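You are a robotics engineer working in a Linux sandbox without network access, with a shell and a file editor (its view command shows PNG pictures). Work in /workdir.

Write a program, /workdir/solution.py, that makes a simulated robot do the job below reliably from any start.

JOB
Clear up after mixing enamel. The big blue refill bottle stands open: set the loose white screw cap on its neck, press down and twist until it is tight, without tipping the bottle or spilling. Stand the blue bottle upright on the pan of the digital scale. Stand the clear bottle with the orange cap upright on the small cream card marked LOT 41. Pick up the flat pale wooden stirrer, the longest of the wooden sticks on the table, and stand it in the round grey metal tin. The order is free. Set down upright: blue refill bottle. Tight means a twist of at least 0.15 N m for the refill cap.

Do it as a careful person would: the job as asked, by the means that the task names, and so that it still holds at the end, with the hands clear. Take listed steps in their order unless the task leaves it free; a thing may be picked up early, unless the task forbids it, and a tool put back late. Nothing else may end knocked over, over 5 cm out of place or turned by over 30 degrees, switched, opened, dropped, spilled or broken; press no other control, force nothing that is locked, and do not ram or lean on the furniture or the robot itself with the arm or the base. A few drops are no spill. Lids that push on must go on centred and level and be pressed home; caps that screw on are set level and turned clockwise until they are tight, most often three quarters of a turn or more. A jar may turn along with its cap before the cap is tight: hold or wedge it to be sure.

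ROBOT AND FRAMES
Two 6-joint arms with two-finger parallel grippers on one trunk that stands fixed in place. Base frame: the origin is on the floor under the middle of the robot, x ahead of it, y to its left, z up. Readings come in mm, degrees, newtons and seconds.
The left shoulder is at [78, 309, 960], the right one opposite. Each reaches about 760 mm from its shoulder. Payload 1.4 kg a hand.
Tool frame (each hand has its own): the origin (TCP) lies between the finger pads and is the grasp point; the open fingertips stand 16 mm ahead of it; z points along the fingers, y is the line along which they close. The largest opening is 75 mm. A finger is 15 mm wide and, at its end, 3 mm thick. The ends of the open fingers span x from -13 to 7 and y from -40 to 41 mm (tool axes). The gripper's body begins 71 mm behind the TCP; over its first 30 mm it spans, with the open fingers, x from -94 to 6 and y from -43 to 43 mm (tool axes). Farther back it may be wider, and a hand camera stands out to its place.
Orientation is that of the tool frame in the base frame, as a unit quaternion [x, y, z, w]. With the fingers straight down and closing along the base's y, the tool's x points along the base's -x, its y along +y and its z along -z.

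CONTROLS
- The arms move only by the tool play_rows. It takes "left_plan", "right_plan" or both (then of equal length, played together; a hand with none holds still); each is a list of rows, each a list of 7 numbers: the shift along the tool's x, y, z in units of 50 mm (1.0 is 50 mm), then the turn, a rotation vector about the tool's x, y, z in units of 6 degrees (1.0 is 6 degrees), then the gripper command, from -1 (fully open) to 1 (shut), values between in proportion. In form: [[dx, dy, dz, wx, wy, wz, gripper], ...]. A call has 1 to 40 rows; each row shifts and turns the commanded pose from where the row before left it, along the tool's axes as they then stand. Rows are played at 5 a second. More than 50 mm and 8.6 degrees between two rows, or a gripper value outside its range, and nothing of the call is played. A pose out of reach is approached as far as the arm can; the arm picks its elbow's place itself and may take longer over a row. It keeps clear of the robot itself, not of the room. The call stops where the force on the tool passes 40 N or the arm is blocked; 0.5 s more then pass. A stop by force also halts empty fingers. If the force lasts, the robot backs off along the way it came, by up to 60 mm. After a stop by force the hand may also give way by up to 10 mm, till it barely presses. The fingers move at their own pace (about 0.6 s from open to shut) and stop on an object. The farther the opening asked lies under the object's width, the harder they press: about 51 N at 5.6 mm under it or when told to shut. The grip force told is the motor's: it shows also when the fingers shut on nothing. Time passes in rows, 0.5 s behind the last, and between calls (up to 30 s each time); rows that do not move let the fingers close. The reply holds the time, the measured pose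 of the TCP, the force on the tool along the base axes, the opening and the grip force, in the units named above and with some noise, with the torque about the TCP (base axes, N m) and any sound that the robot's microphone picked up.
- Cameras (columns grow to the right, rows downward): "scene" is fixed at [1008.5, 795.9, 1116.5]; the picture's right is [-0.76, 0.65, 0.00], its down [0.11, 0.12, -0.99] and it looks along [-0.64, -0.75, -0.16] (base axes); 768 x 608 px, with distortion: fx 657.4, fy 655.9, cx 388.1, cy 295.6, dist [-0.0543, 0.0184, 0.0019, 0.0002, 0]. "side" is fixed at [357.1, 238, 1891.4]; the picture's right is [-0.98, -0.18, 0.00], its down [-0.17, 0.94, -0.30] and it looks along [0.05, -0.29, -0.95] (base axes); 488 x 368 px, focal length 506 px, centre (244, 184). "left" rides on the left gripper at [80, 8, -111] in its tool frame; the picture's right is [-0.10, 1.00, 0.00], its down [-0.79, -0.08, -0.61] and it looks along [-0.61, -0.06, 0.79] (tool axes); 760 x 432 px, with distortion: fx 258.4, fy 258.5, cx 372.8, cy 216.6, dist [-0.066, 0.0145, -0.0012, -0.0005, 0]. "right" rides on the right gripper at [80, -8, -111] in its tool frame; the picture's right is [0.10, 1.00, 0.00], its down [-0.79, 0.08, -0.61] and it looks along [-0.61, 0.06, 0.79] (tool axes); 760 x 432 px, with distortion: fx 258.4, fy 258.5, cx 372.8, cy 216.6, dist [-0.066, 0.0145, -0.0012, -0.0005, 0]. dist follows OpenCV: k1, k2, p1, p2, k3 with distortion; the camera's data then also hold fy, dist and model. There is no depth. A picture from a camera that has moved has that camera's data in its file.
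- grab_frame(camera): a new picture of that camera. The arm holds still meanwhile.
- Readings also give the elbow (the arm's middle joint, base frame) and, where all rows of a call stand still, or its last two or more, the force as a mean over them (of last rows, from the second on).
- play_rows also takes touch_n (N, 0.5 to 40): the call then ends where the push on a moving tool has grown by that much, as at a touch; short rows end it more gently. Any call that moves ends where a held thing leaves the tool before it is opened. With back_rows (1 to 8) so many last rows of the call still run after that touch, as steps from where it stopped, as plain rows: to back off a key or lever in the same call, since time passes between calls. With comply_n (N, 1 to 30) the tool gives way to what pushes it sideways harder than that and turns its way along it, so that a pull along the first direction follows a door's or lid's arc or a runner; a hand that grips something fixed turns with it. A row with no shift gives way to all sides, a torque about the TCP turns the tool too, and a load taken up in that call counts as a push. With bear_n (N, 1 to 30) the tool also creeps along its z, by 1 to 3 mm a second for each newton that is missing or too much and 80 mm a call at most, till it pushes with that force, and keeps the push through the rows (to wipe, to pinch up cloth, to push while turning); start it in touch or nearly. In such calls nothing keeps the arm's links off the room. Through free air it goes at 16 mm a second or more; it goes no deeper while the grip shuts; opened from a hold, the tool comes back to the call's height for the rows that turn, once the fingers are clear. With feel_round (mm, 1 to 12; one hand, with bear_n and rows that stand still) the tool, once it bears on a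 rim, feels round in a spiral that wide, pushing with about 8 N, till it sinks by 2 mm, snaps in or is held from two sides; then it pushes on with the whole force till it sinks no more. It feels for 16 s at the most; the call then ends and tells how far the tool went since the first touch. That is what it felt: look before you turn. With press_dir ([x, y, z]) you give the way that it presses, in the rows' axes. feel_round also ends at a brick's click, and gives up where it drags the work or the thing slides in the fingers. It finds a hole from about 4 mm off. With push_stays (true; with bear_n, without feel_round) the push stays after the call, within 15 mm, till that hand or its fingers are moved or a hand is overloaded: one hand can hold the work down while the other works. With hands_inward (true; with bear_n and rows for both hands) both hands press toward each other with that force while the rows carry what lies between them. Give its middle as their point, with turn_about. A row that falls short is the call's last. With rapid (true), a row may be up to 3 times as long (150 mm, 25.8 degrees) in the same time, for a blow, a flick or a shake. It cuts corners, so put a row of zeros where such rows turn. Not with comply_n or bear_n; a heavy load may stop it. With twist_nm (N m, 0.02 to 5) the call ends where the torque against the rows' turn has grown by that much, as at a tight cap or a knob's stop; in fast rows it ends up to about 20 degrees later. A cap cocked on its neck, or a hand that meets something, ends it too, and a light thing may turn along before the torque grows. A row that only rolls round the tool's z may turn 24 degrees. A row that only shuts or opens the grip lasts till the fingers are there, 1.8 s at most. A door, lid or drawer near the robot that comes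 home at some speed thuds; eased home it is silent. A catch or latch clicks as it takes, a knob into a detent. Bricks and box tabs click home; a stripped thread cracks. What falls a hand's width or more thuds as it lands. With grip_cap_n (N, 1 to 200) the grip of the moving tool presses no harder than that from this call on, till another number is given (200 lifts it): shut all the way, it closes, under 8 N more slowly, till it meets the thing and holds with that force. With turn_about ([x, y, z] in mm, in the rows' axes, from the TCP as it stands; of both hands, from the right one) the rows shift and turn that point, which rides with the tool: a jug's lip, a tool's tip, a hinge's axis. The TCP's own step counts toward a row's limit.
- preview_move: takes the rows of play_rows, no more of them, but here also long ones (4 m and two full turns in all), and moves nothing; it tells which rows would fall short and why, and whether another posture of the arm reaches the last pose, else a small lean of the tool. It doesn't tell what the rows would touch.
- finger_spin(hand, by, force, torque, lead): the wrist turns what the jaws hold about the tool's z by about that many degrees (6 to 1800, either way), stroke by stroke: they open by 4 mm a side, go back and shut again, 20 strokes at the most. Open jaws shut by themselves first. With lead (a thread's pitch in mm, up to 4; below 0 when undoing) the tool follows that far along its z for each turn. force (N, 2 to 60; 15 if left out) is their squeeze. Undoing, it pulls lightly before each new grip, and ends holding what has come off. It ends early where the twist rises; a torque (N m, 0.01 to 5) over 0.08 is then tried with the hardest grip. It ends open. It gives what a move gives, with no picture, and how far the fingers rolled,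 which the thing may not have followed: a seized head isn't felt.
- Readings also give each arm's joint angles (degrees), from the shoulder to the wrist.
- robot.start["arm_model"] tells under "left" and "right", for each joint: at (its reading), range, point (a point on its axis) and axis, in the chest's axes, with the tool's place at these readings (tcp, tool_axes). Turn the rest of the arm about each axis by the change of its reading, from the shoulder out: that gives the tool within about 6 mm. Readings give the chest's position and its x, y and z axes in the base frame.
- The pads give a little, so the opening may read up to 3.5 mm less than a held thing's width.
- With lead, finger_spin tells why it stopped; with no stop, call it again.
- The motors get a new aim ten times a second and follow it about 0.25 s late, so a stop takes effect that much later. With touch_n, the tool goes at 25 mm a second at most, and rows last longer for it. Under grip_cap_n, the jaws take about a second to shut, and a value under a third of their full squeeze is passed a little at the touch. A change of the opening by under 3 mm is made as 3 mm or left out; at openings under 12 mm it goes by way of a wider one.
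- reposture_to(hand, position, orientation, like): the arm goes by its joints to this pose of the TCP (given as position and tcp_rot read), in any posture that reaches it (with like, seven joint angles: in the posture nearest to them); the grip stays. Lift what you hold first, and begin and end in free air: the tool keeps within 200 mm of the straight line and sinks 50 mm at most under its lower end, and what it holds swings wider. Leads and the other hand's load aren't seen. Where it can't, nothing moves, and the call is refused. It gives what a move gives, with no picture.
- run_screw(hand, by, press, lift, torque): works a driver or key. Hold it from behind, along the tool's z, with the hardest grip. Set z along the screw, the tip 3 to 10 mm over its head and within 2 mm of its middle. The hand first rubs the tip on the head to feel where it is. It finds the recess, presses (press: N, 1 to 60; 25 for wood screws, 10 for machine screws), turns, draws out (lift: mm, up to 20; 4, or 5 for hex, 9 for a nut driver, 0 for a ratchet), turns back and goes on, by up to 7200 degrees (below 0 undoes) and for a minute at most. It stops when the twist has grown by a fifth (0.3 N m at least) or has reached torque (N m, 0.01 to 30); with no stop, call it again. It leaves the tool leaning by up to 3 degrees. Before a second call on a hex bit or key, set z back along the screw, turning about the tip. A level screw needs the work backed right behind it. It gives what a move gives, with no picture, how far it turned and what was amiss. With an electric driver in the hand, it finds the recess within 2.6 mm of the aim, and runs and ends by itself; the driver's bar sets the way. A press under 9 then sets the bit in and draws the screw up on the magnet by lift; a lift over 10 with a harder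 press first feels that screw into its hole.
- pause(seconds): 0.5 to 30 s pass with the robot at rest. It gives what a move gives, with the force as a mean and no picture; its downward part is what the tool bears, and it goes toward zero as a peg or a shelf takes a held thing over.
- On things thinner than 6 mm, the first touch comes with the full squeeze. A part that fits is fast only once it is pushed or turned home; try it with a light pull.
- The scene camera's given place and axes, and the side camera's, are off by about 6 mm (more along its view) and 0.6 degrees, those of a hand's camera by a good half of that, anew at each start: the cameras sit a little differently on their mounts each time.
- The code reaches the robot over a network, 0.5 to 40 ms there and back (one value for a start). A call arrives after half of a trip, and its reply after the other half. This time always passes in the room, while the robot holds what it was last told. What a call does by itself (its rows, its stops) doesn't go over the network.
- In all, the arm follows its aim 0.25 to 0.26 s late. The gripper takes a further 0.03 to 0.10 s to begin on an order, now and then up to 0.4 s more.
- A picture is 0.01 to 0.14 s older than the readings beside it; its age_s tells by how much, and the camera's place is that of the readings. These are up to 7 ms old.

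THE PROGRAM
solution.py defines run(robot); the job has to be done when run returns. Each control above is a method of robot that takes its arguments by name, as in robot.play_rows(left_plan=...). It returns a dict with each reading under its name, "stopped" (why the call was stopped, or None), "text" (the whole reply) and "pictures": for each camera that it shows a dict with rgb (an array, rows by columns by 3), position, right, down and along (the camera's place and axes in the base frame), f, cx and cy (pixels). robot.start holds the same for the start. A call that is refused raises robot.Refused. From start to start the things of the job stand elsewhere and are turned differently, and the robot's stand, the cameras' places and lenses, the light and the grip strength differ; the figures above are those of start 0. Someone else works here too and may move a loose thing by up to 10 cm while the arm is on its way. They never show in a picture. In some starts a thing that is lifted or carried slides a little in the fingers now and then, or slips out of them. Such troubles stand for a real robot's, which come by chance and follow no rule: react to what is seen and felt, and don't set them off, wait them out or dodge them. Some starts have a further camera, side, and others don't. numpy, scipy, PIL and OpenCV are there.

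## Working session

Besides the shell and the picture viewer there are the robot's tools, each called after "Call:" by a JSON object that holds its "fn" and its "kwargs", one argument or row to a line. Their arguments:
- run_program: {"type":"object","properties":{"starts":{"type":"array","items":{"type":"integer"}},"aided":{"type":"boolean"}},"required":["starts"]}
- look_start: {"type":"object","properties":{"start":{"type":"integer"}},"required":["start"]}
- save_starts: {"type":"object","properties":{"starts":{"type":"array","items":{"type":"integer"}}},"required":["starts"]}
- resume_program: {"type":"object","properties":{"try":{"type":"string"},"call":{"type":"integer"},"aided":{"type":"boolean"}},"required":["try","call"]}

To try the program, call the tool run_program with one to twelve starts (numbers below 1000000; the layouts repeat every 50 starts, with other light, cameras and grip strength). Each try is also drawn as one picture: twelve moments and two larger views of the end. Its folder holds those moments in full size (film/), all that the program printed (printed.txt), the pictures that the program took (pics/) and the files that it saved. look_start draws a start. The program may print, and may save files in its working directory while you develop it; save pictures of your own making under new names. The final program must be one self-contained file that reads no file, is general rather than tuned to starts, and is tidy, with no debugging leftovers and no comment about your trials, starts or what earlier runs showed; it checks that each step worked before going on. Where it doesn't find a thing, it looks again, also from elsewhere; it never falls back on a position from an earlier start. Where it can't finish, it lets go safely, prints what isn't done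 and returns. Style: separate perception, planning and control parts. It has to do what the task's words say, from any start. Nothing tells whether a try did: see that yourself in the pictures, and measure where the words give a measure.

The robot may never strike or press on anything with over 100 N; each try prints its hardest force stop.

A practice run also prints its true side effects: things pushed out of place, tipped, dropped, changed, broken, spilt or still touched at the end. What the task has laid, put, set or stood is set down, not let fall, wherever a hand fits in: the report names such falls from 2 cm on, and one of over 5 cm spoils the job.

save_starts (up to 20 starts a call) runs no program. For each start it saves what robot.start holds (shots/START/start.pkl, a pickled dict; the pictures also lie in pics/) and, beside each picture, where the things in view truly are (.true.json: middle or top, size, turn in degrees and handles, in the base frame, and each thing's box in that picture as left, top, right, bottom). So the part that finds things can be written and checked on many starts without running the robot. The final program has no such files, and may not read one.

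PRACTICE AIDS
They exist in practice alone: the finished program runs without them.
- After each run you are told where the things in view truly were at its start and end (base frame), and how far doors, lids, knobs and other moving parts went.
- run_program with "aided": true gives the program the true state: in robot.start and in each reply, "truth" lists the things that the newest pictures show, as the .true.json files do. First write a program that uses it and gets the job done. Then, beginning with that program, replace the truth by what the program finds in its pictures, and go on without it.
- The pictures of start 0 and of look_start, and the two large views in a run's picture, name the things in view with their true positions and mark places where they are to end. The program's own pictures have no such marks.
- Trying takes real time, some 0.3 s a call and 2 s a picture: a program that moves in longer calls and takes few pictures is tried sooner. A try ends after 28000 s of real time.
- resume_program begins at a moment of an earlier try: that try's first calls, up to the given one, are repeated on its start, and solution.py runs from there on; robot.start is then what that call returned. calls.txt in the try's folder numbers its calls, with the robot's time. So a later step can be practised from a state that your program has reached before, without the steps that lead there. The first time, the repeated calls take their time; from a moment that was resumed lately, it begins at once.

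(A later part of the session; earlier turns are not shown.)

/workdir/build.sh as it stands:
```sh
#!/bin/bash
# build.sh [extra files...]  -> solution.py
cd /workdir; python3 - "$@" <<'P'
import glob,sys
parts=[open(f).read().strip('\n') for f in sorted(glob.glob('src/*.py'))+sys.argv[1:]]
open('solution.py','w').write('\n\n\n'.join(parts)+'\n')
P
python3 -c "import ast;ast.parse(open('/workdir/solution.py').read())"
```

```bash
cd /workdir && cat src/70_job.py
```

```text
# ======================================================================================
# Control: taking, carrying and setting down
# ======================================================================================

class Handler:
    """Moves single things, looking before each grasp and before each set-down."""

    def __init__(self, rig):
        self.rig, self.scout = rig, Scout(rig)
        self.bench, self.planner = self.scout.bench, self.scout.planner

    def close_in(self, hand, shape, take, standoff):
        """Come to a grasp from its standoff, looking on the way; backs off if the thing has been moved."""
        planned = self.bench.where(shape)
        self.scout.go(hand, standoff)
        for part, check in ((0.6, self.scout.sight), (1.0, self.scout.sight), (None, self.scout.confirm)):
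            seen = check(shape, [self.rig.look(hand.side)])
            moved = self.bench.where(shape) @ inverse(planned)
            if not seen or np.abs(gap(take, moved @ take) / spread(12, 8)).max() > 1:
                hand.move_to(standoff, 5.0)
                self.scout.inspect(shape)
                return False
            if part:
                hand.move_to(moved @ standoff @ nudge(part * gap(standoff, take)), 3.5 - 2.5 * part)
        return True

    def pick(self, shape, plan):
        """Take and lift a thing by the move that `plan` gives for where it is seen to be."""
        grip, hover = GRIPS[shape.name], 8.0 * (shape is STIRRER)
        for _ in range(4):
            move = plan()
            hand = move.hand
            self.scout.withdraw(self.planner.other(hand))
            hand.open_to(grip.opening)
            if self.close_in(hand, shape, raised(move.take, hover), back(move.take, grip.standoff)):
                break
        else:
            raise Setback(f"the {shape.name} does not stay where it was seen")
        if hover:
            hand.lower(raised(hand.pose, -hover))
        hand.shut(shape, grip.force)
        hand.shape, hand.held = shape, between_fingers(hand.pose, shape, self.bench.where(shape))
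        hand.move_to(raised(hand.pose, 20.0), 4.0)
        return move

    def carry(self, hand, goal, onto=()):
        """Carry a round thing, upright, to a little above a point; a bottle that slides down is lifted again."""
        leave = self.planner.leave(hand, goal, onto)
        poses = hand.pose_at(hand.spaced(self.planner.carry(hand, leave), 13.0))
        hand.slide(hand.pose, poses[0])
        for k in range(0, len(poses) - 1, 4):
            if hand.shape is not CAP and (sunk := self.scout.check_held(hand, [self.rig.look(hand.side)])):
                poses, leave = raised(poses, sunk), raised(leave, sunk)
                hand.rise(sunk)
            hand.convey(poses[k:k + 5])
        hand.move_to(raised(leave, 20.0))

    def let_go(self, hand):
        grip = GRIPS[hand.shape.name]
        hand.open_to(grip.opening)
        hand.slide(hand.pose, back(hand.pose, grip.standoff + 12))

    def set_down(self, hand, frame):
        """Lower a held thing, from a little above, into this pose, and leave it there."""
        shape, leave = hand.shape, frame @ inverse(hand.held)
        hand.move_to(raised(leave, 16.0))
        hand.lower(leave)
        self.bench.note(shape, frame)
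        self.let_go(hand)
        self.scout.inspect(shape, [self.rig.look(hand.side)])
        if norm(self.bench.where(shape)[:3, 3] - frame[:3, 3]) > 20:
            raise Setback(f"the {shape.name} is not where it was set down")

    def lay(self, hand, frame):
        """Lay the held stirrer on the table."""
        self.scout.go(hand, raised(frame @ inverse(hand.held), 25.0))
        self.set_down(hand, frame)

    def stand(self, shape, goal_of, base=None):
        """Stand a bottle at the point that `goal_of` gives; `base` is the thing that it is to stand on."""
        hand = self.pick(shape, lambda: self.planner.move(shape, goal_of(shape))).hand
        watcher = self.planner.other(hand)
        for _ in range(3):
            goal = goal_of(shape)
            self.carry(hand, goal)
            views = self.scout.watch(watcher, goal + 30 * UP, 30.0, bearing(hand.pose[:2, 1]))
            views.append(self.rig.look(hand.side))
            self.scout.check_held(hand, views)
            if base:
                self.scout.inspect(base, views)
            self.scout.withdraw(watcher)
            if norm(goal_of(shape) - goal) < 8:
                return self.set_down(hand, upright(hand.pose @ hand.held, goal))
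        raise Setback(f"the {base.name} does not stay where it was seen")

    def recover(self):
        """Put back what a hand still holds, open the hands and take them away."""
        for hand in sorted(self.rig.hands.values(), key=lambda hand: (bool(hand.shape), -hand.pose[2, 3])):
            if hand.shape and hand.grips(hand.shape):
                with suppress(Setback):
                    self.put_back(hand)
            if hand.shape:
                frame = hand.pose @ hand.held
                below = at_height(frame[:2, 3], self.bench.ground(hand.shape, frame[:2, 3]))
                self.bench.note(hand.shape, upright(frame, below))
            with suppress(Setback):
                if hand.command == 1:
                    hand.open_to(FULL_OPENING if hand.opening > 15 else TWIST_OPENING)
                hand.rise(np.clip(self.bench.level + 180 - hand.pose[2, 3], 0.1, 90))
            with suppress(Setback):
                self.scout.withdraw(hand)

    def put_back(self, hand):
        frame = self.bench.where(hand.shape)
        if hand.shape is STIRRER:
            return self.lay(hand, frame)
        hand.rise(15.0)
        self.carry(hand, frame[:3, 3], [BOTTLE.name] * (hand.shape is CAP))
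        self.set_down(hand, upright(hand.pose @ hand.held, frame[:3, 3]))


# ======================================================================================
# Control: the job
# ======================================================================================

ROUNDS = 4


class Job(Handler):
    """The steps of the job; each begins and ends with empty hands and can be repeated."""

    def neck(self):
        return self.bench.where(BOTTLE)[:3, 3] + NECK_HEIGHT * UP

    def seat_cap(self):
        """Set the loose cap level on the neck, so that it slides down to its thread."""
        self.scout.inspect(CAP)
        hand = self.pick(CAP, lambda: self.planner.move(CAP, self.neck(), [BOTTLE.name])).hand
        watcher, aimed = self.planner.other(hand), np.zeros(3)
        for attempt in range(14):
            if norm(self.neck() - aimed) > 6:
                aimed = self.neck()
                self.scout.withdraw(watcher)
                self.carry(hand, aimed, [BOTTLE.name])
                self.scout.watch(watcher, aimed, 42.0, bearing(hand.pose[:2, 1]))
            views = [self.rig.look(hand.side), self.rig.look(watcher.side)]
            self.scout.check_held(hand, views)
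            self.scout.inspect(OPEN_BOTTLE, views)
            if norm(self.neck() - aimed) > 6:
                continue
            probe = at_height(0.35 * max(attempt - 1, 0) ** 0.7 * heading(2.4 * attempt), SEAT_HEIGHT - NECK_HEIGHT)
            seated = upright(hand.pose @ hand.held, self.neck() + probe) @ inverse(hand.held)
            hand.move_to(raised(seated, 28.0), 1.0)
            if hand.lower(seated, 12.0) < 6:
                break
            hand.move_to(raised(seated, 30.0))
        else:
            raise Setback("the cap does not go onto the neck")
        self.let_go(hand)
        self.bench.forget(CAP)
        if not neck_covered([self.rig.look(hand.side), self.rig.look(watcher.side)], self.bench.where(BOTTLE)):
            raise Setback("the cap does not sit on the neck")

    def hold_bottle(self):
        """Grip the bottle from the side; returns the hand that is to twist and the one that holds."""
        for _ in range(3):
            capper, hold, _ = self.planner.twist(self.bench.where(BOTTLE)[:3, 3])
            holder = self.planner.other(capper)
            self.scout.withdraw(capper)
            holder.open_to(FULL_OPENING)
            if self.close_in(holder, BOTTLE, hold, raised(hold, HOLD_STANDOFF)):
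                holder.shut(BOTTLE, 30)
                return capper, holder
        raise Setback("the blue bottle does not stay where it was seen")

    def stroke(self, capper, holder):
        """Grip the cap, press it down and turn it clockwise once; tells whether it got tight."""
        def twist():
            return (capper.reading("ft_torque")[2] - holder.reading("ft_torque")[2]) / 2

        cap = self.scout.cap_on_neck(spread(5, 0))
        first, *_, last = self.planner.strokes(capper, at_height(cap[None, :2, 3], self.bench.level))[0]
        capper.move_to(raised(first, 22.0))
        capper.move_to(first, 1.2)
        capper.shut(CAP, 38)
        capper.rise(-16.0)
        poses, k, tight = straight(first, last, 30), 0, False
        while k < 30 and not tight:
            step = min(1 if twist() > 0.2 else 2, 30 - k)
            capper.slide(poses[k], poses[k + step], 30.0)
            k, tight = k + step, twist() > TIGHT_TWIST
        capper.rise(14.0)
        capper.open_to(TWIST_OPENING)
        capper.move_to(raised(poses[k], 40.0), 4.0)
        if not tight:
            capper.slide(capper.pose, raised(first, 40.0), 35.0)
        return tight

    def tighten_cap(self):
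        capper, holder = self.hold_bottle()
        capper.open_to(TWIST_OPENING)
        self.scout.go(capper, raised(self.planner.strokes(capper, self.bench.where(BOTTLE)[None, :3, 3])[0, 0], 40.0))
        if not any(self.stroke(capper, holder) for _ in range(6)):
            raise Setback("the cap does not get tight")
        cap = self.scout.cap_on_neck(spread(4, 5) * [1, 1, 1, 1, 1, 0])
        self.scout.withdraw(capper)
        holder.open_to(FULL_OPENING)
        holder.rise(HOLD_STANDOFF + 12)
        self.scout.withdraw(holder)
        if cap[2, 3] - self.bench.level > SEAT_HEIGHT + 2:
            raise Setback("the cap is jammed high on the neck")

    def close_bottle(self):
        capped = neck_covered(self.scout.inspect(OPEN_BOTTLE), self.bench.where(BOTTLE))
        shape = BOTTLE if capped else OPEN_BOTTLE
        if capped:
            self.bench.forget(CAP)
        elif CAP.name not in self.bench.places:
            self.scout.inspect(CAP)
        spot = self.planner.work_spot()
        if norm(spot - self.bench.where(shape)[:3, 3]) > 1:
            self.stand(shape, lambda _: spot)
        if not capped:
            self.seat_cap()
        self.tighten_cap()

    def stirrer_to_tin(self):
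        for _ in range(3):
            move = self.pick(STIRRER, self.planner.stick_move)
            if move.goal is None:
                break
            self.lay(move.hand, move.goal)
        else:
            raise Setback("the stirrer does not come to lie where it can be taken for the tin")
        hand, watcher = move.hand, self.planner.other(move.hand)
        for _ in range(4):
            tin = self.bench.where(TIN)
            entries, above, costs = self.planner.stick_entries(hand, hand.held)
            best = cheapest(costs, "to stand the stirrer in the tin")
            self.scout.withdraw(watcher)
            self.scout.go(hand, above[best], 2.5)
            views = self.scout.watch(watcher, tin[:3, 3] + 110 * UP, 45.0, bearing(hand.pose[:2, 1]))
            views += [self.rig.look(hand.side), *self.scout.overview()]
            self.scout.check_held(hand, views)
            self.scout.inspect(TIN, views)
            entries, above, costs = self.planner.stick_entries(hand, hand.held)
            if np.isfinite(costs[best]) and np.abs(gap(hand.pose, above[best]) / spread(16, 10)).max() < 1:
                break
        else:
            raise Setback("the stirrer does not come to point into the tin")
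        self.scout.withdraw(watcher)
        hand.move_to(above[best])
        hand.move_to(entries[best])
        self.let_go(hand)
        self.bench.note(STANDING_STIRRER, self.bench.where(TIN))
        if not self.scout.stirrer_stands([self.rig.look(hand.side)]):
            raise Setback("the stirrer does not stand in the tin")

    def put_away(self, shape):
        base = GOALS[shape.name].base
        if shape.name not in self.bench.places:
            self.scout.inspect(shape)
        self.scout.inspect(base)
        if shape is STIRRER:
            self.stirrer_to_tin()
        else:
            self.stand(shape, self.bench.goal, base)

    def review(self, shape):
        if not self.scout.in_place(shape):
            raise Setback(f"the {shape.name} is not in its place")

    def attempt(self, step, *arguments):
        """Try a step; after a setback, the hands are freed. Tells whether it worked."""
        try:
            step(*arguments)
            return True
        except Setback as setback:
            print(f"Setback: {setback}.")
            self.recover()
            return False

    def run(self):
        """Do the job, going over what is left a few times; returns what is still not done."""
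        things, closed, placed = [BOTTLE, STIRRER, HARDENER], False, []
        for _ in range(ROUNDS):
            closed = closed or self.attempt(self.close_bottle)
            due = [shape for shape in things if closed or shape is not BOTTLE]
            for shape in self.planner.order([shape for shape in due if shape not in placed]):
                self.attempt(self.put_away, shape)
            placed = [shape for shape in due if self.attempt(self.review, shape)]
            if len(placed) == len(things):
                break
        self.recover()
        undone = [] if closed else ["capping the blue bottle tightly"]
        return undone + [f"taking the {shape.name} to the {GOALS[shape.name].base.name}"
                         for shape in things if shape not in placed]


def run(robot):
    try:
        undone = Job(Rig(robot)).run()
    except Setback as setback:
        undone = [f"the whole job, since {setback}"]
    print(f"Not done: {'; '.join(undone)}." if undone else "The job is done.")
```

```bash
cd /workdir && ./build.sh dev/hooks.py && wc -l solution.py && cat dev/hooks.py | head -170
```

```text
2147 solution.py
import pickle, time, functools, traceback, sys
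np.set_printoptions(suppress=True,precision=1,linewidth=200)
LOG=open('log.txt','w'); DEPTH=[0]; ST={'calls':0,'n':0,'truth':{},'rig':None,'job':None}; STATES={}; VF=open('views.pkl','wb')
def fmt(a):
    if isinstance(a,Hand): return a.side
    if isinstance(a,Shape): return a.name
    if isinstance(a,View): return 'v%s'%getattr(a,'no','')
    if isinstance(a,np.ndarray):
        if a.shape==(4,4): return '<%.1f %.1f %.1f|%.1f %.1f y%.0f>'%(*a[:3,3],*degrees(np.arcsin(a[:2,2].clip(-1,1))),degrees(bearing(a[:2,0])))
        return str(a.round(1)) if a.size<8 else 'arr%s'%(a.shape,)
    if isinstance(a,(float,np.floating)): return '%.2f'%a
    if isinstance(a,(list,tuple)): return '('+' '.join(map(fmt,a))+')'
    if callable(a): return 'f'
    return str(a)
def log(*a): print(' '*DEPTH[0]+' '.join(map(fmt,a)),file=LOG,flush=True)
def state(h):
    r=h.rig.readings; s=h.side
    return '%s F%s M%s w%.1f/%.0f'%(fmt(h.pose),np.round(r[s+'_wrist_force']).astype(int).tolist(),r[s+'_ft_torque'],h.opening,r[s+'_grip_force'])
def wrap(cls,name,enter=True):
    f=getattr(cls,name)
    def g(self,*a,**k):
        if enter: log('>',name,*a,'#%d t%.0f c%.0f'%(ST['calls'],ST['rig'].readings['time'],time.process_time()))
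        if isinstance(self,Handler): ST['job']=self
        if ST['job']: snap()
        DEPTH[0]+=1; t=time.process_time()
        try: r=f(self,*a,**k)
        except Setback as e:
            DEPTH[0]-=1; log('!',name,str(e)); raise
        DEPTH[0]-=1
        if not enter or r is not None: log('<',name,*(() if enter else a),'=',r,state(self) if cls is Hand else '')
        return r
    setattr(cls,name,g)
_call=Rig.call
def call(self,control,**a):
    ST['rig']=self; r=_call(self,control,**a); ST['calls']+=1
    h=ST.get('hand')
    if h and h.shape and control=='play_rows': h.zs.append((h.pose@h.held)[2,3]-self.calibration.table)
    if 'short by' in r.get('text',''): log('SHORT',[l for l in r['text'].splitlines() if 'short by' in l])
    if r.get('stopped'): log('STOP',r['stopped'],r['text'][:300])
    for k in r:
        if 'sound' in k or 'heard' in k: log('SOUND',k,r[k])
    if control=='grab_frame':
        ST['truth']={t['name']:t for t in r.get('truth') or []}
    return r
Rig.call=call
_look=Rig.look
NAMES={'blue bottle':'blue refill bottle','white cap':'refill cap','clear bottle':'hardener bottle','tin':'stick tin','card':'lot card','scale':'digital scale pan','stirrer':'wooden stirrer'}
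def true(name):
    t=ST['truth'].get(NAMES[name])
    return 'TRUE %s tilt %s yaw %s'%(t.get('centre',t.get('top')),t.get('tilt'),t.get('yaw')) if t else ''
def look(self,camera):
    v=_look(self,camera); v.no=ST['n']; ST['n']+=1
    v.note={'call':ST['calls'],'truth':ST['truth'],'hands':{s:(h.pose,h.opening,h.shape and h.shape.name,h.held) for s,h in self.hands.items()}}
    if self.calibration.map_points is not None: dump_view(v)
    if self.calibration.map_points is not None and v.side: log('look',camera,v,'' if self.calibration.offsets[camera] is not self.calibration.general_offsets[camera] else 'NOT LOCATED',*[true(h.shape.name) for h in self.hands.values() if h.shape])
    return v
Rig.look=look
_find=find
def find(shape,views,level,region,count=8,least=0.0):
    FITS.clear(); QUIET[0]=1; r=_find(shape,views,level,region,count,least); QUIET[0]=0
    if r is not None or not least: log('find',shape,views[:3],r,'clar',[f[1] for f in FITS[:4]],'contr',CONTR[:4],true(shape.name))
    return r
_sight=Scout.sight
def sight(self,shape,views):
    last=self.bench.where(shape); r=_sight(self,shape,views); now=self.bench.where(shape)
    if not r: log('UNSEEN',shape,views[:3],true(shape.name))
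    elif norm(now[:3,3]-last[:3,3])>8: log('SHIFTED',shape,views[:3],norm(now[:3,3]-last[:3,3]),now,true(shape.name))
    return r
Scout.sight=sight
_convey=Hand.convey
def convey(self,path):
    self.zs=[]; ST['hand']=self
    try: _convey(self,path)
    finally: log('carried',self.side,' '.join('%.0f'%z for z in self.zs),state(self)); ST['hand']=None
Hand.convey=convey
FITS=[]; CONTR=[]; QUIET=[0]; _fit=fit_outline; _cand=candidates
def candidates(*a):
    r=_cand(*a); CONTR[:]=[c for f,c in r]; return r
def fit_outline(shape,views,frame,spans):
    r=_fit(shape,views,frame,spans); FITS.append(r)
    if not QUIET[0]: log('fit',shape,views,frame,'->',*r,true(shape.name))
    return r
for C in (Handler,Job):
  for n,f in list(C.__dict__.items()):
    if callable(f) and not n.startswith('_') and n not in ('neck','attempt','run'): wrap(C,n)
_sit=stick_contrast
def stick_contrast(v,t):
    r=_sit(v,t); log('in_tin',v,r,true('stirrer')); return r
_fh=fit_held
def fit_held(shape,views,frame):
    FITS.clear(); QUIET[0]=1; r=_fh(shape,views,frame); QUIET[0]=0
    log('held',shape,views,frame,'->',*r,[f[1] for f in FITS],true(shape.name)); return r
for n in ('inspect','watch','withdraw','in_place'): wrap(Scout,n)
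for n in ('work_spot','order','stick_move'):
    if n!='twist': wrap(Planner,n,False)
for n in ('move_to','lower','shut','open_to'): wrap(Hand,n,False)
_slide=Hand.slide
def slide(self,*a):
    _slide(self,*a); o=[h for h in self.rig.hands.values() if h is not self][0]
    if sys._getframe(1).f_code.co_name not in('move_to','convey') and (VERBOSE or o.command==1): log('slide',state(self),('| '+state(o)) if o.command==1 else '')
Hand.slide=slide
VERBOSE=True
def dump_view(v):
    d={k:x for k,x in v.__dict__.items() if k not in('log_colours','rgb','open')}
    d['png']=cv2.imencode('.png',np.dstack([v.rgb,v.open]),[cv2.IMWRITE_PNG_COMPRESSION,1])[1]; pickle.dump(d,VF); VF.flush()
_calfit=Calibration.fit
def calfit(self,views):
    _calfit(self,views)
    for v in views: dump_view(v)
Calibration.fit=calfit
SHAPES={k:v for k,v in globals().items() if isinstance(v,Shape)}; SN={id(v):k for k,v in SHAPES.items()}
def snap():
    j=ST['job']
    STATES[ST['calls']]={'places':{k:(SN[id(s)],f) for k,(s,f) in j.bench.places.items()},'offsets':dict(j.rig.calibration.offsets),
      'hands':{s:(h.command,SN.get(id(h.shape)),h.held) for s,h in j.rig.hands.items()}}
def revive(robot,run,call):
    D=pickle.load(open('/workdir/runs/%s/state.pkl'%run,'rb')); S=D['states'][call]
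    now=robot.start; robot.start=D['start']; rig=Rig(robot); rig.readings=now; ST['rig']=rig; ST['calls']=call
    rig.calibration.__dict__.update(D['cal']); rig.calibration.offsets=S['offsets']
    for s,h in rig.hands.items():
        h.arm.stand=D['stands'][s]; h.command,n,h.held=S['hands'][s]; h.shape=SHAPES.get(n)
    rig.fixed_cameras=D['fixed']
    b=Bench.__new__(Bench); b.__dict__.update(D['bench']); b.grid=Grid(*b.EXTENT,b.CELL); b.places={k:(SHAPES[n],f) for k,(n,f) in S['places'].items()}
    sc=Scout.__new__(Scout); sc.__dict__.update(rig=rig,hands=list(rig.hands.values()),tour_changes=cycle(TOUR_CHANGES[1:]),bench=b,planner=Planner(rig.hands,b))
    j=Job.__new__(Job); j.__dict__.update(rig=rig,scout=sc,bench=b,planner=sc.planner); ST['job']=j
    return j
MAIN=run
def run(robot):
    start={k:v for k,v in robot.start.items()}
    try: MAIN(robot)
    except Exception: log(traceback.format_exc()); print(traceback.format_exc().splitlines()[-1])
    import resource
    log('END calls',ST['calls'],'time',ST['rig'].readings['time'],'cpu',time.process_time(),'MB',resource.getrusage(0).ru_maxrss//1024)
    j=ST['job']; c=ST['rig'].calibration
    pickle.dump({'start':start,'states':STATES,'cal':{k:v for k,v in c.__dict__.items() if k!='arms'},'stands':{s:h.arm.stand for s,h in ST['rig'].hands.items()},
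       'bench':j and {k:v for k,v in j.bench.__dict__.items() if k not in('grid','places')},'fixed':ST['rig'].fixed_cameras},open('state.pkl','wb'))
```

Call:
{"fn": "run_program", "kwargs": {
  "starts": [3343,3444,3545,3646,3748,3849],
  "aided": true
}}

```text
start 3343: the program ran to its end; ended at 819 s after 678 calls; force stops 0; side effects: none; picture: runs/033_start3343/film.png
truly, at the start (base frame, mm): blue refill bottle middle [457.0, 185.0, 826.0], turned -171.0 degrees; digital scale pan top [612.0, -20.0, 778.0], turned 90.0 degrees; hardener bottle middle [425.0, -290.0, 814.0], turned 10.0 degrees; lot card middle [432.0, -91.0, 760.0], turned -177.0 degrees; wooden stirrer middle [620.0, -330.0, 762.0], turned 90.0 degrees; stick tin middle [647.0, -186.0, 795.0], turned 173.0 degrees; bottle cap middle [425.0, -290.0, 864.0], turned 10.0 degrees; bottle cap middle [665.0, 380.0, 852.0], turned 90.0 degrees; digital scale middle [630.0, -20.0, 769.0], turned 90.0 degrees
truly, at the end (base frame, mm): blue refill bottle middle [616.0, -20.0, 844.0], turned 159.0 degrees; digital scale pan top [612.0, -20.0, 778.0], turned 90.0 degrees; hardener bottle middle [431.0, -90.0, 815.0], turned 40.0 degrees; lot card middle [432.0, -91.0, 760.0], turned -177.0 degrees; wooden stirrer middle [633.0, -178.0, 828.0], turned -15.0 degrees; stick tin middle [647.0, -186.0, 795.0], turned 173.0 degrees
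truly, parts that move: digital scale tare button slides from 0 (shut) to 2 (open) mm: -0 at the start, -0 to -0 on the way, -0 at the end; spray button slides from 0 (shut) to 5 (open) mm: -0 at the start, -0 to -0 on the way, -0 at the end
Setback: the blue bottle does not stay where it was seen.
Setback: the right hand does not get where it should.
Setback: the blue bottle is not in its place.
The job is done.

start 3444: the program ran to its end; ended at 615 s after 536 calls; force stops 0; side effects: none; picture: runs/033_start3444/film.png
truly, at the start (base frame, mm): blue refill bottle middle [421.0, 258.0, 826.0], turned 75.0 degrees; digital scale pan top [512.0, 30.0, 778.0], turned 90.0 degrees; hardener bottle middle [283.0, -270.0, 814.0], turned -68.0 degrees; lot card middle [355.0, 43.0, 760.0], turned -173.0 degrees; wooden stirrer middle [520.0, -280.0, 762.0], turned 90.0 degrees; stick tin middle [578.0, -142.0, 795.0], turned 39.0 degrees; bottle cap middle [283.0, -270.0, 864.0], turned -68.0 degrees; bottle cap middle [565.0, 430.0, 852.0], turned 90.0 degrees; black enamel bottle middle [565.0, 430.0, 808.0], turned 90.0 degrees; digital scale middle [530.0, 30.0, 769.0], turned 90.0 degrees; bottle cap middle [625.0, 485.0, 852.0], turned 90.0 degrees; bottle cap middle [620.0, 375.0, 852.0], turned 90.0 degrees; refill cap middle [490.0, 240.0, 768.0], turned 90.0 degrees; white enamel bottle middle [625.0, 485.0, 808.0], turned 90.0 degrees; yellow enamel bottle middle [620.0, 375.0, 808.0], turned 90.0 degrees
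truly, at the end (base frame, mm): blue refill bottle middle [510.0, 30.0, 844.0], turned 52.0 degrees; digital scale pan top [512.0, 30.0, 778.0], turned 90.0 degrees; hardener bottle middle [357.0, 44.0, 815.0], turned 4.0 degrees; lot card middle [355.0, 43.0, 760.0], turned -173.0 degrees; wooden stirrer middle [576.0, -141.0, 834.0], turned -135.0 degrees; stick tin middle [578.0, -142.0, 795.0], turned 39.0 degrees; bottle cap middle [565.0, 430.0, 852.0], turned 90.0 degrees; black enamel bottle middle [565.0, 430.0, 808.0], turned 90.0 degrees; bottle cap middle [620.0, 375.0, 852.0], turned 90.0 degrees
truly, parts that move: digital scale tare button slides from 0 (shut) to 2 (open) mm: -0 at the start, -0 to -0 on the way, -0 at the end; spray button slides from 0 (shut) to 5 (open) mm: -0 at the start, -0 to -0 on the way, -0 at the end
The job is done.

start 3545: the program ran to its end; ended at 585 s after 484 calls; force stops 0; side effects: none; picture: runs/033_start3545/film.png
truly, at the start (base frame, mm): blue refill bottle middle [573.0, 176.0, 826.0], turned 10.0 degrees; digital scale pan top [562.0, 30.0, 778.0], turned 90.0 degrees; hardener bottle middle [505.0, -171.0, 814.0], turned 160.0 degrees; lot card middle [361.0, -12.0, 760.0], turned 7.0 degrees; wooden stirrer middle [570.0, -280.0, 762.0], turned 90.0 degrees; stick tin middle [688.0, -142.0, 795.0], turned -6.0 degrees; bottle cap middle [505.0, -171.0, 864.0], turned 160.0 degrees; bottle cap middle [615.0, 430.0, 852.0], turned 90.0 degrees; black enamel bottle middle [615.0, 430.0, 808.0], turned 90.0 degrees; refill cap middle [540.0, 240.0, 768.0], turned 90.0 degrees; digital scale middle [580.0, 30.0, 769.0], turned 90.0 degrees; bottle cap middle [675.0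, 485.0, 852.0], turned 90.0 degrees
truly, at the end (base frame, mm): blue refill bottle middle [564.0, 28.0, 844.0], turned -4.0 degrees; digital scale pan top [562.0, 30.0, 778.0], turned 90.0 degrees; hardener bottle middle [362.0, -9.0, 815.0], turned -172.0 degrees; lot card middle [361.0, -12.0, 760.0], turned 7.0 degrees; wooden stirrer middle [673.0, -152.0, 833.0], turned -13.0 degrees; stick tin middle [688.0, -142.0, 795.0], turned -6.0 degrees; bottle cap middle [615.0, 430.0, 852.0], turned 90.0 degrees; black enamel bottle middle [615.0, 430.0, 808.0], turned 90.0 degrees
truly, parts that move: digital scale tare button slides from 0 (shut) to 2 (open) mm: -0 at the start, -0 to -0 on the way, -0 at the end; spray button slides from 0 (shut) to 5 (open) mm: -0 at the start, -0 to -0 on the way, -0 at the end
The job is done.

start 3646: the program ran to its end; ended at 555 s after 467 calls; force stops 0; side effects: none; picture: runs/033_start3646/film.png
truly, at the start (base frame, mm): blue refill bottle middle [372.0, 214.0, 826.0], turned 61.0 degrees; digital scale pan top [562.0, -20.0, 778.0], turned 90.0 degrees; hardener bottle middle [333.0, -341.0, 814.0], turned -65.0 degrees; lot card middle [377.0, -25.0, 760.0], turned 32.0 degrees; wooden stirrer middle [570.0, -330.0, 762.0], turned 90.0 degrees; stick tin middle [639.0, -282.0, 795.0], turned 69.0 degrees; bottle cap middle [333.0, -341.0, 864.0], turned -65.0 degrees; refill cap middle [540.0, 190.0, 768.0], turned 90.0 degrees; digital scale middle [580.0, -20.0, 769.0], turned 90.0 degrees
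truly, at the end (base frame, mm): blue refill bottle middle [565.0, -20.0, 844.0], turned 30.0 degrees; digital scale pan top [562.0, -20.0, 778.0], turned 90.0 degrees; hardener bottle middle [378.0, -22.0, 815.0], turned -14.0 degrees; lot card middle [377.0, -25.0, 760.0], turned 32.0 degrees; wooden stirrer middle [631.0, -268.0, 825.0], turned -151.0 degrees; stick tin middle [639.0, -282.0, 795.0], turned 69.0 degrees; bottle cap middle [615.0, 380.0, 852.0], turned 90.0 degrees; black enamel bottle middle [615.0, 380.0, 808.0], turned 90.0 degrees
truly, parts that move: digital scale tare button slides from 0 (shut) to 2 (open) mm: -0 at the start, -0 to -0 on the way, -0 at the end; spray button slides from 0 (shut) to 5 (open) mm: -0 at the start, -0 to -0 on the way, -0 at the end
The job is done.

start 3748: the program ran to its end; ended at 539 s after 461 calls; force stops 0; side effects: none; picture: runs/033_start3748/film.png
truly, at the start (base frame, mm): blue refill bottle middle [391.0, 105.0, 826.0], turned -130.0 degrees; digital scale pan top [612.0, -20.0, 778.0], turned 90.0 degrees; hardener bottle middle [469.0, -303.0, 814.0], turned 26.0 degrees; lot card middle [426.0, -126.0, 760.0], turned -145.0 degrees; wooden stirrer middle [620.0, -330.0, 762.0], turned 90.0 degrees; stick tin middle [618.0, -195.0, 795.0], turned 157.0 degrees; bottle cap middle [469.0, -303.0, 864.0], turned 26.0 degrees; bottle cap middle [665.0, 380.0, 852.0], turned 90.0 degrees; black enamel bottle middle [665.0, 380.0, 808.0], turned 90.0 degrees; digital scale middle [630.0, -20.0, 769.0], turned 90.0 degrees
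truly, at the end (base frame, mm): blue refill bottle middle [617.0, -19.0, 844.0], turned -154.0 degrees; digital scale pan top [612.0, -20.0, 778.0], turned 90.0 degrees; hardener bottle middle [422.0, -126.0, 815.0], turned 51.0 degrees; lot card middle [426.0, -126.0, 760.0], turned -145.0 degrees; wooden stirrer middle [611.0, -180.0, 824.0], turned 29.0 degrees; stick tin middle [618.0, -195.0, 795.0], turned 157.0 degrees; bottle cap middle [422.0, -126.0, 865.0], turned 51.0 degrees
truly, parts that move: digital scale tare button slides from 0 (shut) to 2 (open) mm: -0 at the start, -0 to -0 on the way, -0 at the end; spray button slides from 0 (shut) to 5 (open) mm: -0 at the start, -0 to -0 on the way, -0 at the end
The job is done.

start 3849: the program ran to its end; ended at 678 s after 567 calls; force stops 0; side effects: none; picture: runs/033_start3849/film.png
truly, at the start (base frame, mm): blue refill bottle middle [527.0, 223.0, 826.0], turned -39.0 degrees; digital scale pan top [562.0, 80.0, 778.0], turned 90.0 degrees; hardener bottle middle [394.0, -222.0, 814.0], turned -56.0 degrees; lot card middle [366.0, -5.0, 760.0], turned 2.0 degrees; wooden stirrer middle [570.0, -230.0, 762.0], turned 90.0 degrees; stick tin middle [627.0, -162.0, 795.0], turned 111.0 degrees; bottle cap middle [394.0, -222.0, 864.0], turned -56.0 degrees; bottle cap middle [615.0, 480.0, 852.0], turned 90.0 degrees; black enamel bottle middle [615.0, 480.0, 808.0], turned 90.0 degrees; refill cap middle [540.0, 290.0, 768.0], turned 90.0 degrees; digital scale middle [580.0, 80.0, 769.0], turned 90.0 degrees
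truly, at the end (base frame, mm): blue refill bottle middle [565.0, 79.0, 844.0], turned -53.0 degrees; digital scale pan top [562.0, 80.0, 778.0], turned 90.0 degrees; hardener bottle middle [365.0, -4.0, 815.0], turned -31.0 degrees; lot card middle [366.0, -5.0, 760.0], turned 2.0 degrees; wooden stirrer middle [641.0, -170.0, 824.0], turned -120.0 degrees; stick tin middle [627.0, -162.0, 795.0], turned 111.0 degrees; bottle cap middle [615.0, 480.0, 852.0], turned 90.0 degrees
truly, parts that move: digital scale tare button slides from 0 (shut) to 2 (open) mm: -0 at the start, -0 to -0 on the way, -0 at the end; spray button slides from 0 (shut) to 5 (open) mm: -0 at the start, -0 to -0 on the way, -0 at the end
Setback: the left arm fell short by 9.0 mm and 2.0 degrees.
Setback: the clear bottle is not in its place.
The job is done.
```

```bash
cd /workdir && python3 tools/sl.py 033
```

```text
033_start3343 
  close_bottle stand blue bottle f # held1.4/0@0.37 low-2 seat_cap held1.9/0@0.30 low-2 tighten_cap MOVED MOVED MOVED **! hold_bottle the blue bottle does not stay where it was seen** recover 
  put_away clear held6.2/4@0.33 held3.3/0@0.18 low-6 
  put_away stirrer sc1.7 low3 held2.7/0@0.30 in_tin v68 1.47  review stirrer in_tin v69 0.60  review clear 
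  close_bottle cf0.22/1.0 tighten_cap stroke(n18 0.06) stroke(n16 0.14 0.25 0.32 0.30 0.57) capz120.0 t1 
  put_away blue held1.2/0@0.27 cf0.20/1.3 **! move_to the right hand does not get where it should** recover put_back low1 SHIFTED blue (v99) 9.14 review blue **! review the blue bottle is not in its place** recover review stirrer in_tin v101 0.64  review clear 
  put_away blue cf0.21/0.8 held2.0/0@0.30 cf0.18/1.3 UNSEEN scale (v113 v114) cf0.19/2.2 low0 *SHORT (right hand out of reach, approached as far as the arm can: row 1 (row 1: the arm can't take that pose f* review blue review stirrer in_tin v118 0.68  review clear recover 
  END calls 678 time 819.20 cpu 70.52 MB 439
033_start3444 
  close_bottle stand blue bottle f # held0.9/0@0.37 low-1 seat_cap held1.6/0@0.30 low8 held0.6/0@0.32 low8 held0.0/0@0.30 low8 held0.7/0@0.25 low-2 tighten_cap stroke(n18 0.03) stroke(n15 0.07 0.08 0.17 0.27 0.62) capz120.4 t1 
  put_away clear held5.5/4@0.34 held2.8/0@0.21 low-6 
  put_away stirrer sc0.9 low-1 held0.9/0@0.50 in_tin v76 1.01  
  put_away blue held0.9/0@0.36 low-0 review blue review stirrer in_tin v90 0.50  review clear recover 
  END calls 536 time 615.20 cpu 62.67 MB 398
033_start3545 
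  close_bottle stand blue bottle f # held1.1/0@0.38 low-1 seat_cap held1.4/0@0.29 low-2 tighten_cap stroke(n18 0.04) stroke(n15 0.07 0.10 0.20 0.27 0.55) capz120.8 t0 
  put_away blue held0.7/0@0.37 low-0 
  put_away stirrer sc3.9 low-3 held2.4/0@0.29 in_tin v69 0.50  
  put_away clear held1.9/0@0.30 low-1 review blue review stirrer in_tin v83 0.45  review clear recover 
  END calls 484 time 584.90 cpu 55.83 MB 474
033_start3646 
  close_bottle stand blue bottle f # held0.6/0@0.40 low-1 seat_cap held1.2/4@0.25 low-2 tighten_cap SHIFTED blue (v37) 12.02 stroke(n18 0.03) stroke(n16 0.12 0.23 0.27 0.28 0.54) capz121.1 t1 
  put_away blue cf0.22/0.7 held1.4/0@0.32 low-1 
  put_away clear held0.8/0@0.29 low-1 
  put_away stirrer sc2.3 low-2 held2.6/0@0.39 in_tin v81 0.79  review blue review stirrer in_tin v83 0.41  review clear recover 
  END calls 467 time 554.90 cpu 58.63 MB 428
033_start3748 
  close_bottle seat_cap held1.6/0@0.30 low8 held1.2/2@0.29 low-1 tighten_cap stroke(n18 0.04) stroke(n16 0.12 0.21 0.26 0.28 0.56) capz120.3 t0 
  put_away blue held1.5/1@0.38 cf0.22/1.3 low0 
  put_away clear held1.5/0@0.27 low-0 
  put_away stirrer sc1.4 low-2 held2.1/0@0.29 in_tin v72 1.08  review blue review stirrer in_tin v74 0.19  in_tin v75 0.96  review clear recover 
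  END calls 461 time 539.40 cpu 51.82 MB 437
033_start3849 
  close_bottle stand blue bottle f # held0.9/0@0.33 low-0 seat_cap held0.6/0@0.37 low8 held0.7/0@0.31 low-2 tighten_cap stroke(n18 0.05) stroke(n15 0.04 0.10 0.20 0.25 0.44) capz120.6 t2 
  put_away blue held0.6/0@0.33 low-0 
  put_away clear *SHORT (left hand out of reach, approached as far as the arm can: row 20 (row 20: joint 4 at its end (1 is at t* **! withdraw the left arm fell short by 9.0 mm and 2.0 degrees** recover 
  put_away stirrer sc24.1 low-1 lay low-0 low-1 held1.2/0@0.27 in_tin v75 0.43  review blue review stirrer in_tin v77 0.48  review clear **! review the clear bottle is not in its place** recover 
  put_away clear held11.3/4@0.33 held0.9/0@0.22 low-0 review blue review stirrer in_tin v92 0.41  review clear recover 
  END calls 567 time 678.00 cpu 63.66 MB 449
```

```bash
cd /workdir && awk '/> tighten_cap/{f=1} f{print} /> put_away/{if(f) exit}' runs/033_start3343/log.txt | cut -c1-260 | head -90
```

```text
 > tighten_cap #188 t223 c32
  > hold_bottle #188 t223 c32
   > withdraw left #188 t223 c32
   < open_to 75.00 = None <361.7 -0.1 977.3|16.6 54.9 y-110> F[0, 0, 1] M[-0.03, 0.07, -0.07] w75.0/0
   > close_in right blue bottle <400.6 133.6 844.1|63.8 -13.5 y-15> <400.6 133.6 924.1|63.8 -13.5 y-15> #190 t228 c32
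    < move_to <400.6 133.6 924.1|63.8 -13.5 y-15> 4.00 = None <400.0 133.7 920.5|63.7 -13.7 y-13> F[0, -7, 1] M[0.04, 0.03, 0.01] w75.0/0
    look right v36 
    fit blue bottle (v36) <405.1 132.4 760.2|0.0 0.0 y-26> -> <403.4 132.4 760.2|0.0 0.0 y-26> 0.38 0.86 TRUE [403.0, 132.0, 826.0] tilt 0 yaw 179.0
    < move_to <398.9 133.6 876.1|63.8 -13.5 y-15> 2.00 = None <399.1 133.6 874.4|63.8 -13.6 y-15> F[0, -10, 2] M[0.03, 0.05, 0.03] w75.0/0
    look right v37 
    fit blue bottle (v37) <403.4 132.4 760.2|0.0 0.0 y-26> -> <407.2 130.6 760.2|0.0 0.0 y-26> 0.27 0.95 TRUE [403.0, 132.0, 826.0] tilt 0 yaw 179.0
    < move_to <402.7 131.8 844.1|63.8 -13.5 y-15> 1.00 = None <403.2 131.1 840.9|63.9 -13.4 y-14> F[-1, -5, 2] M[0.0, -0.03, -0.03] w75.0/0
    look right v38 
    fit blue bottle (v38) <407.2 130.6 760.2|0.0 0.0 y-26> -> <404.9 131.9 760.2|0.0 0.0 y-26> 0.18 0.93 TRUE [403.0, 132.0, 826.0] tilt 0 yaw 179.0
    < move_to <400.6 133.6 924.1|63.8 -13.5 y-15> 5.00 = None <400.6 133.9 926.6|63.6 -13.6 y-15> F[1, -1, -1] M[0.02, -0.03, -0.01] w75.0/0
    > inspect blue bottle #206 t247 c33
     > watch left [407.2 130.6 828.2] #206 t247 c33
      look left v39 
     < watch = (v39) 
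     fit blue bottle (v39) <407.2 130.6 760.2|0.0 0.0 y-26> -> <404.1 132.8 760.2|0.0 0.0 y-26> 0.29 0.62 TRUE [403.0, 132.0, 826.0] tilt 0 yaw 179.0
    < inspect = (v39) 
   < close_in = False 
   > withdraw left #209 t254 c34
   < open_to 75.00 = None <400.4 134.1 927.7|63.6 -13.6 y-16> F[0, 0, -2] M[-0.02, -0.02, 0.02] w75.0/0
   > close_in right blue bottle <399.6 134.0 844.1|63.9 -13.4 y-14> <399.6 134.0 924.1|63.9 -13.4 y-14> #211 t260 c34
    < move_to <399.6 134.0 924.1|63.9 -13.4 y-14> 4.00 = None <400.3 134.0 924.6|63.9 -13.3 y-14> F[1, 10, -1] M[-0.02, -0.03, -0.04] w75.0/0
    look right v40 
    fit blue bottle (v40) <404.1 132.8 760.2|0.0 0.0 y-26> -> <405.3 131.6 760.2|0.0 0.0 y-26> 0.39 0.83 TRUE [403.0, 132.0, 826.0] tilt 0 yaw 179.0
    < move_to <400.8 132.8 876.1|63.9 -13.4 y-14> 2.00 = None <400.9 132.7 876.0|64.0 -13.2 y-15> F[0, -10, 3] M[0.0, -0.06, 0.05] w75.0/0
    look right v41 
    fit blue bottle (v41) <405.3 131.6 760.2|0.0 0.0 y-26> -> <403.3 132.5 760.2|0.0 0.0 y-26> 0.28 0.92 TRUE [403.0, 132.0, 826.0] tilt 0 yaw 179.0
    < move_to <398.8 133.7 844.1|63.9 -13.4 y-14> 1.00 = None <398.4 133.7 843.5|63.9 -13.4 y-15> F[0, 0, 0] M[0.0, 0.03, -0.04] w75.0/0
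    look right v42 
    fit blue bottle (v42) <403.3 132.5 760.2|0.0 0.0 y-26> -> <404.8 131.7 760.2|0.0 0.0 y-26> 0.19 0.96 TRUE [403.0, 132.0, 826.0] tilt 0 yaw 179.0
    < move_to <399.6 134.0 924.1|63.9 -13.4 y-14> 5.00 = None <400.1 133.9 921.1|63.6 -13.7 y-14> F[-1, -6, -2] M[0.07, -0.05, -0.03] w75.0/0
    > inspect blue bottle #223 t272 c36
     > watch left [403.3 132.5 828.2] #223 t272 c36
      look left v43 
     < watch = (v43) 
     fit blue bottle (v43) <403.3 132.5 760.2|0.0 0.0 y-26> -> <403.3 132.5 760.2|0.0 0.0 y-26> 0.29 0.58 TRUE [403.0, 132.0, 826.0] tilt 0 yaw 179.0
    < inspect = (v43) 
   < close_in = False 
   > withdraw left #226 t278 c36
   < open_to 75.00 = None <399.6 134.5 922.4|63.8 -13.5 y-14> F[0, 0, -1] M[0.06, -0.03, -0.03] w75.0/0
   > close_in right blue bottle <398.8 133.7 844.1|63.9 -13.4 y-14> <398.8 133.7 924.1|63.9 -13.4 y-14> #228 t285 c36
    < move_to <398.8 133.7 924.1|63.9 -13.4 y-14> 4.00 = None <398.5 132.2 925.7|63.8 -13.4 y-14> F[0, -7, -1] M[0.02, 0.04, 0.02] w75.0/0
    look right v44 
    fit blue bottle (v44) <403.3 132.5 760.2|0.0 0.0 y-26> -> <405.3 131.8 760.2|0.0 0.0 y-26> 0.38 0.87 TRUE [403.0, 132.0, 826.0] tilt 0 yaw 179.0
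    < move_to <400.8 133.0 876.1|63.9 -13.4 y-14> 2.00 = None <400.2 133.7 877.2|64.1 -13.2 y-15> F[-1, 0, 1] M[0.04, -0.01, -0.04] w75.0/0
    look right v45 
    fit blue bottle (v45) <405.3 131.8 760.2|0.0 0.0 y-26> -> <407.0 130.8 760.2|0.0 0.0 y-26> 0.27 0.94 TRUE [403.0, 132.0, 826.0] tilt 0 yaw 179.0
    < move_to <402.5 131.9 844.1|63.9 -13.4 y-14> 1.00 = None <403.3 132.2 843.7|63.9 -13.4 y-15> F[-1, -1, 0] M[-0.07, 0.01, 0.01] w75.0/0
    look right v46 
    fit blue bottle (v46) <407.0 130.8 760.2|0.0 0.0 y-26> -> <405.0 131.6 760.2|0.0 0.0 y-26> 0.18 0.93 TRUE [403.0, 132.0, 826.0] tilt 0 yaw 179.0
    < move_to <398.8 133.7 924.1|63.9 -13.4 y-14> 5.00 = None <399.0 133.9 921.4|63.7 -13.4 y-13> F[0, -3, -2] M[0.03, -0.02, -0.01] w75.0/0
    > inspect blue bottle #241 t297 c38
     > watch left [407.  130.8 828.2] #241 t297 c38
      look left v47 
     < watch = (v47) 
     fit blue bottle (v47) <407.0 130.8 760.2|0.0 0.0 y-26> -> <403.5 133.4 760.2|0.0 0.0 y-26> 0.27 0.64 TRUE [403.0, 132.0, 826.0] tilt 0 yaw 179.0
    < inspect = (v47) 
   < close_in = False 
  ! hold_bottle the blue bottle does not stay where it was seen
 ! tighten_cap the blue bottle does not stay where it was seen
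! close_bottle the blue bottle does not stay where it was seen
> recover #244 t304 c38
 slide <396.1 264.4 1007.7|2.8 -35.2 y95> F[-3, 0, -1] M[0.04, 0.04, 0.0] w51.7/0 
 > withdraw left #245 t305 c38
 slide <398.1 132.5 937.3|63.7 -13.3 y-14> F[1, 0, -2] M[0.03, -0.03, 0.01] w75.0/0 
 > withdraw right #247 t312 c38
 < stick_move = (right <568.3 -330.2 777.5|16.0 0.0 y-180> None 14.61) 
 < stick_move = (right <565.9 -330.2 777.7|24.0 0.0 y-180> None 1.70) 
< order (stirrer clear bottle) = (clear bottle stirrer) 
> put_away clear bottle #249 t321 c39
```

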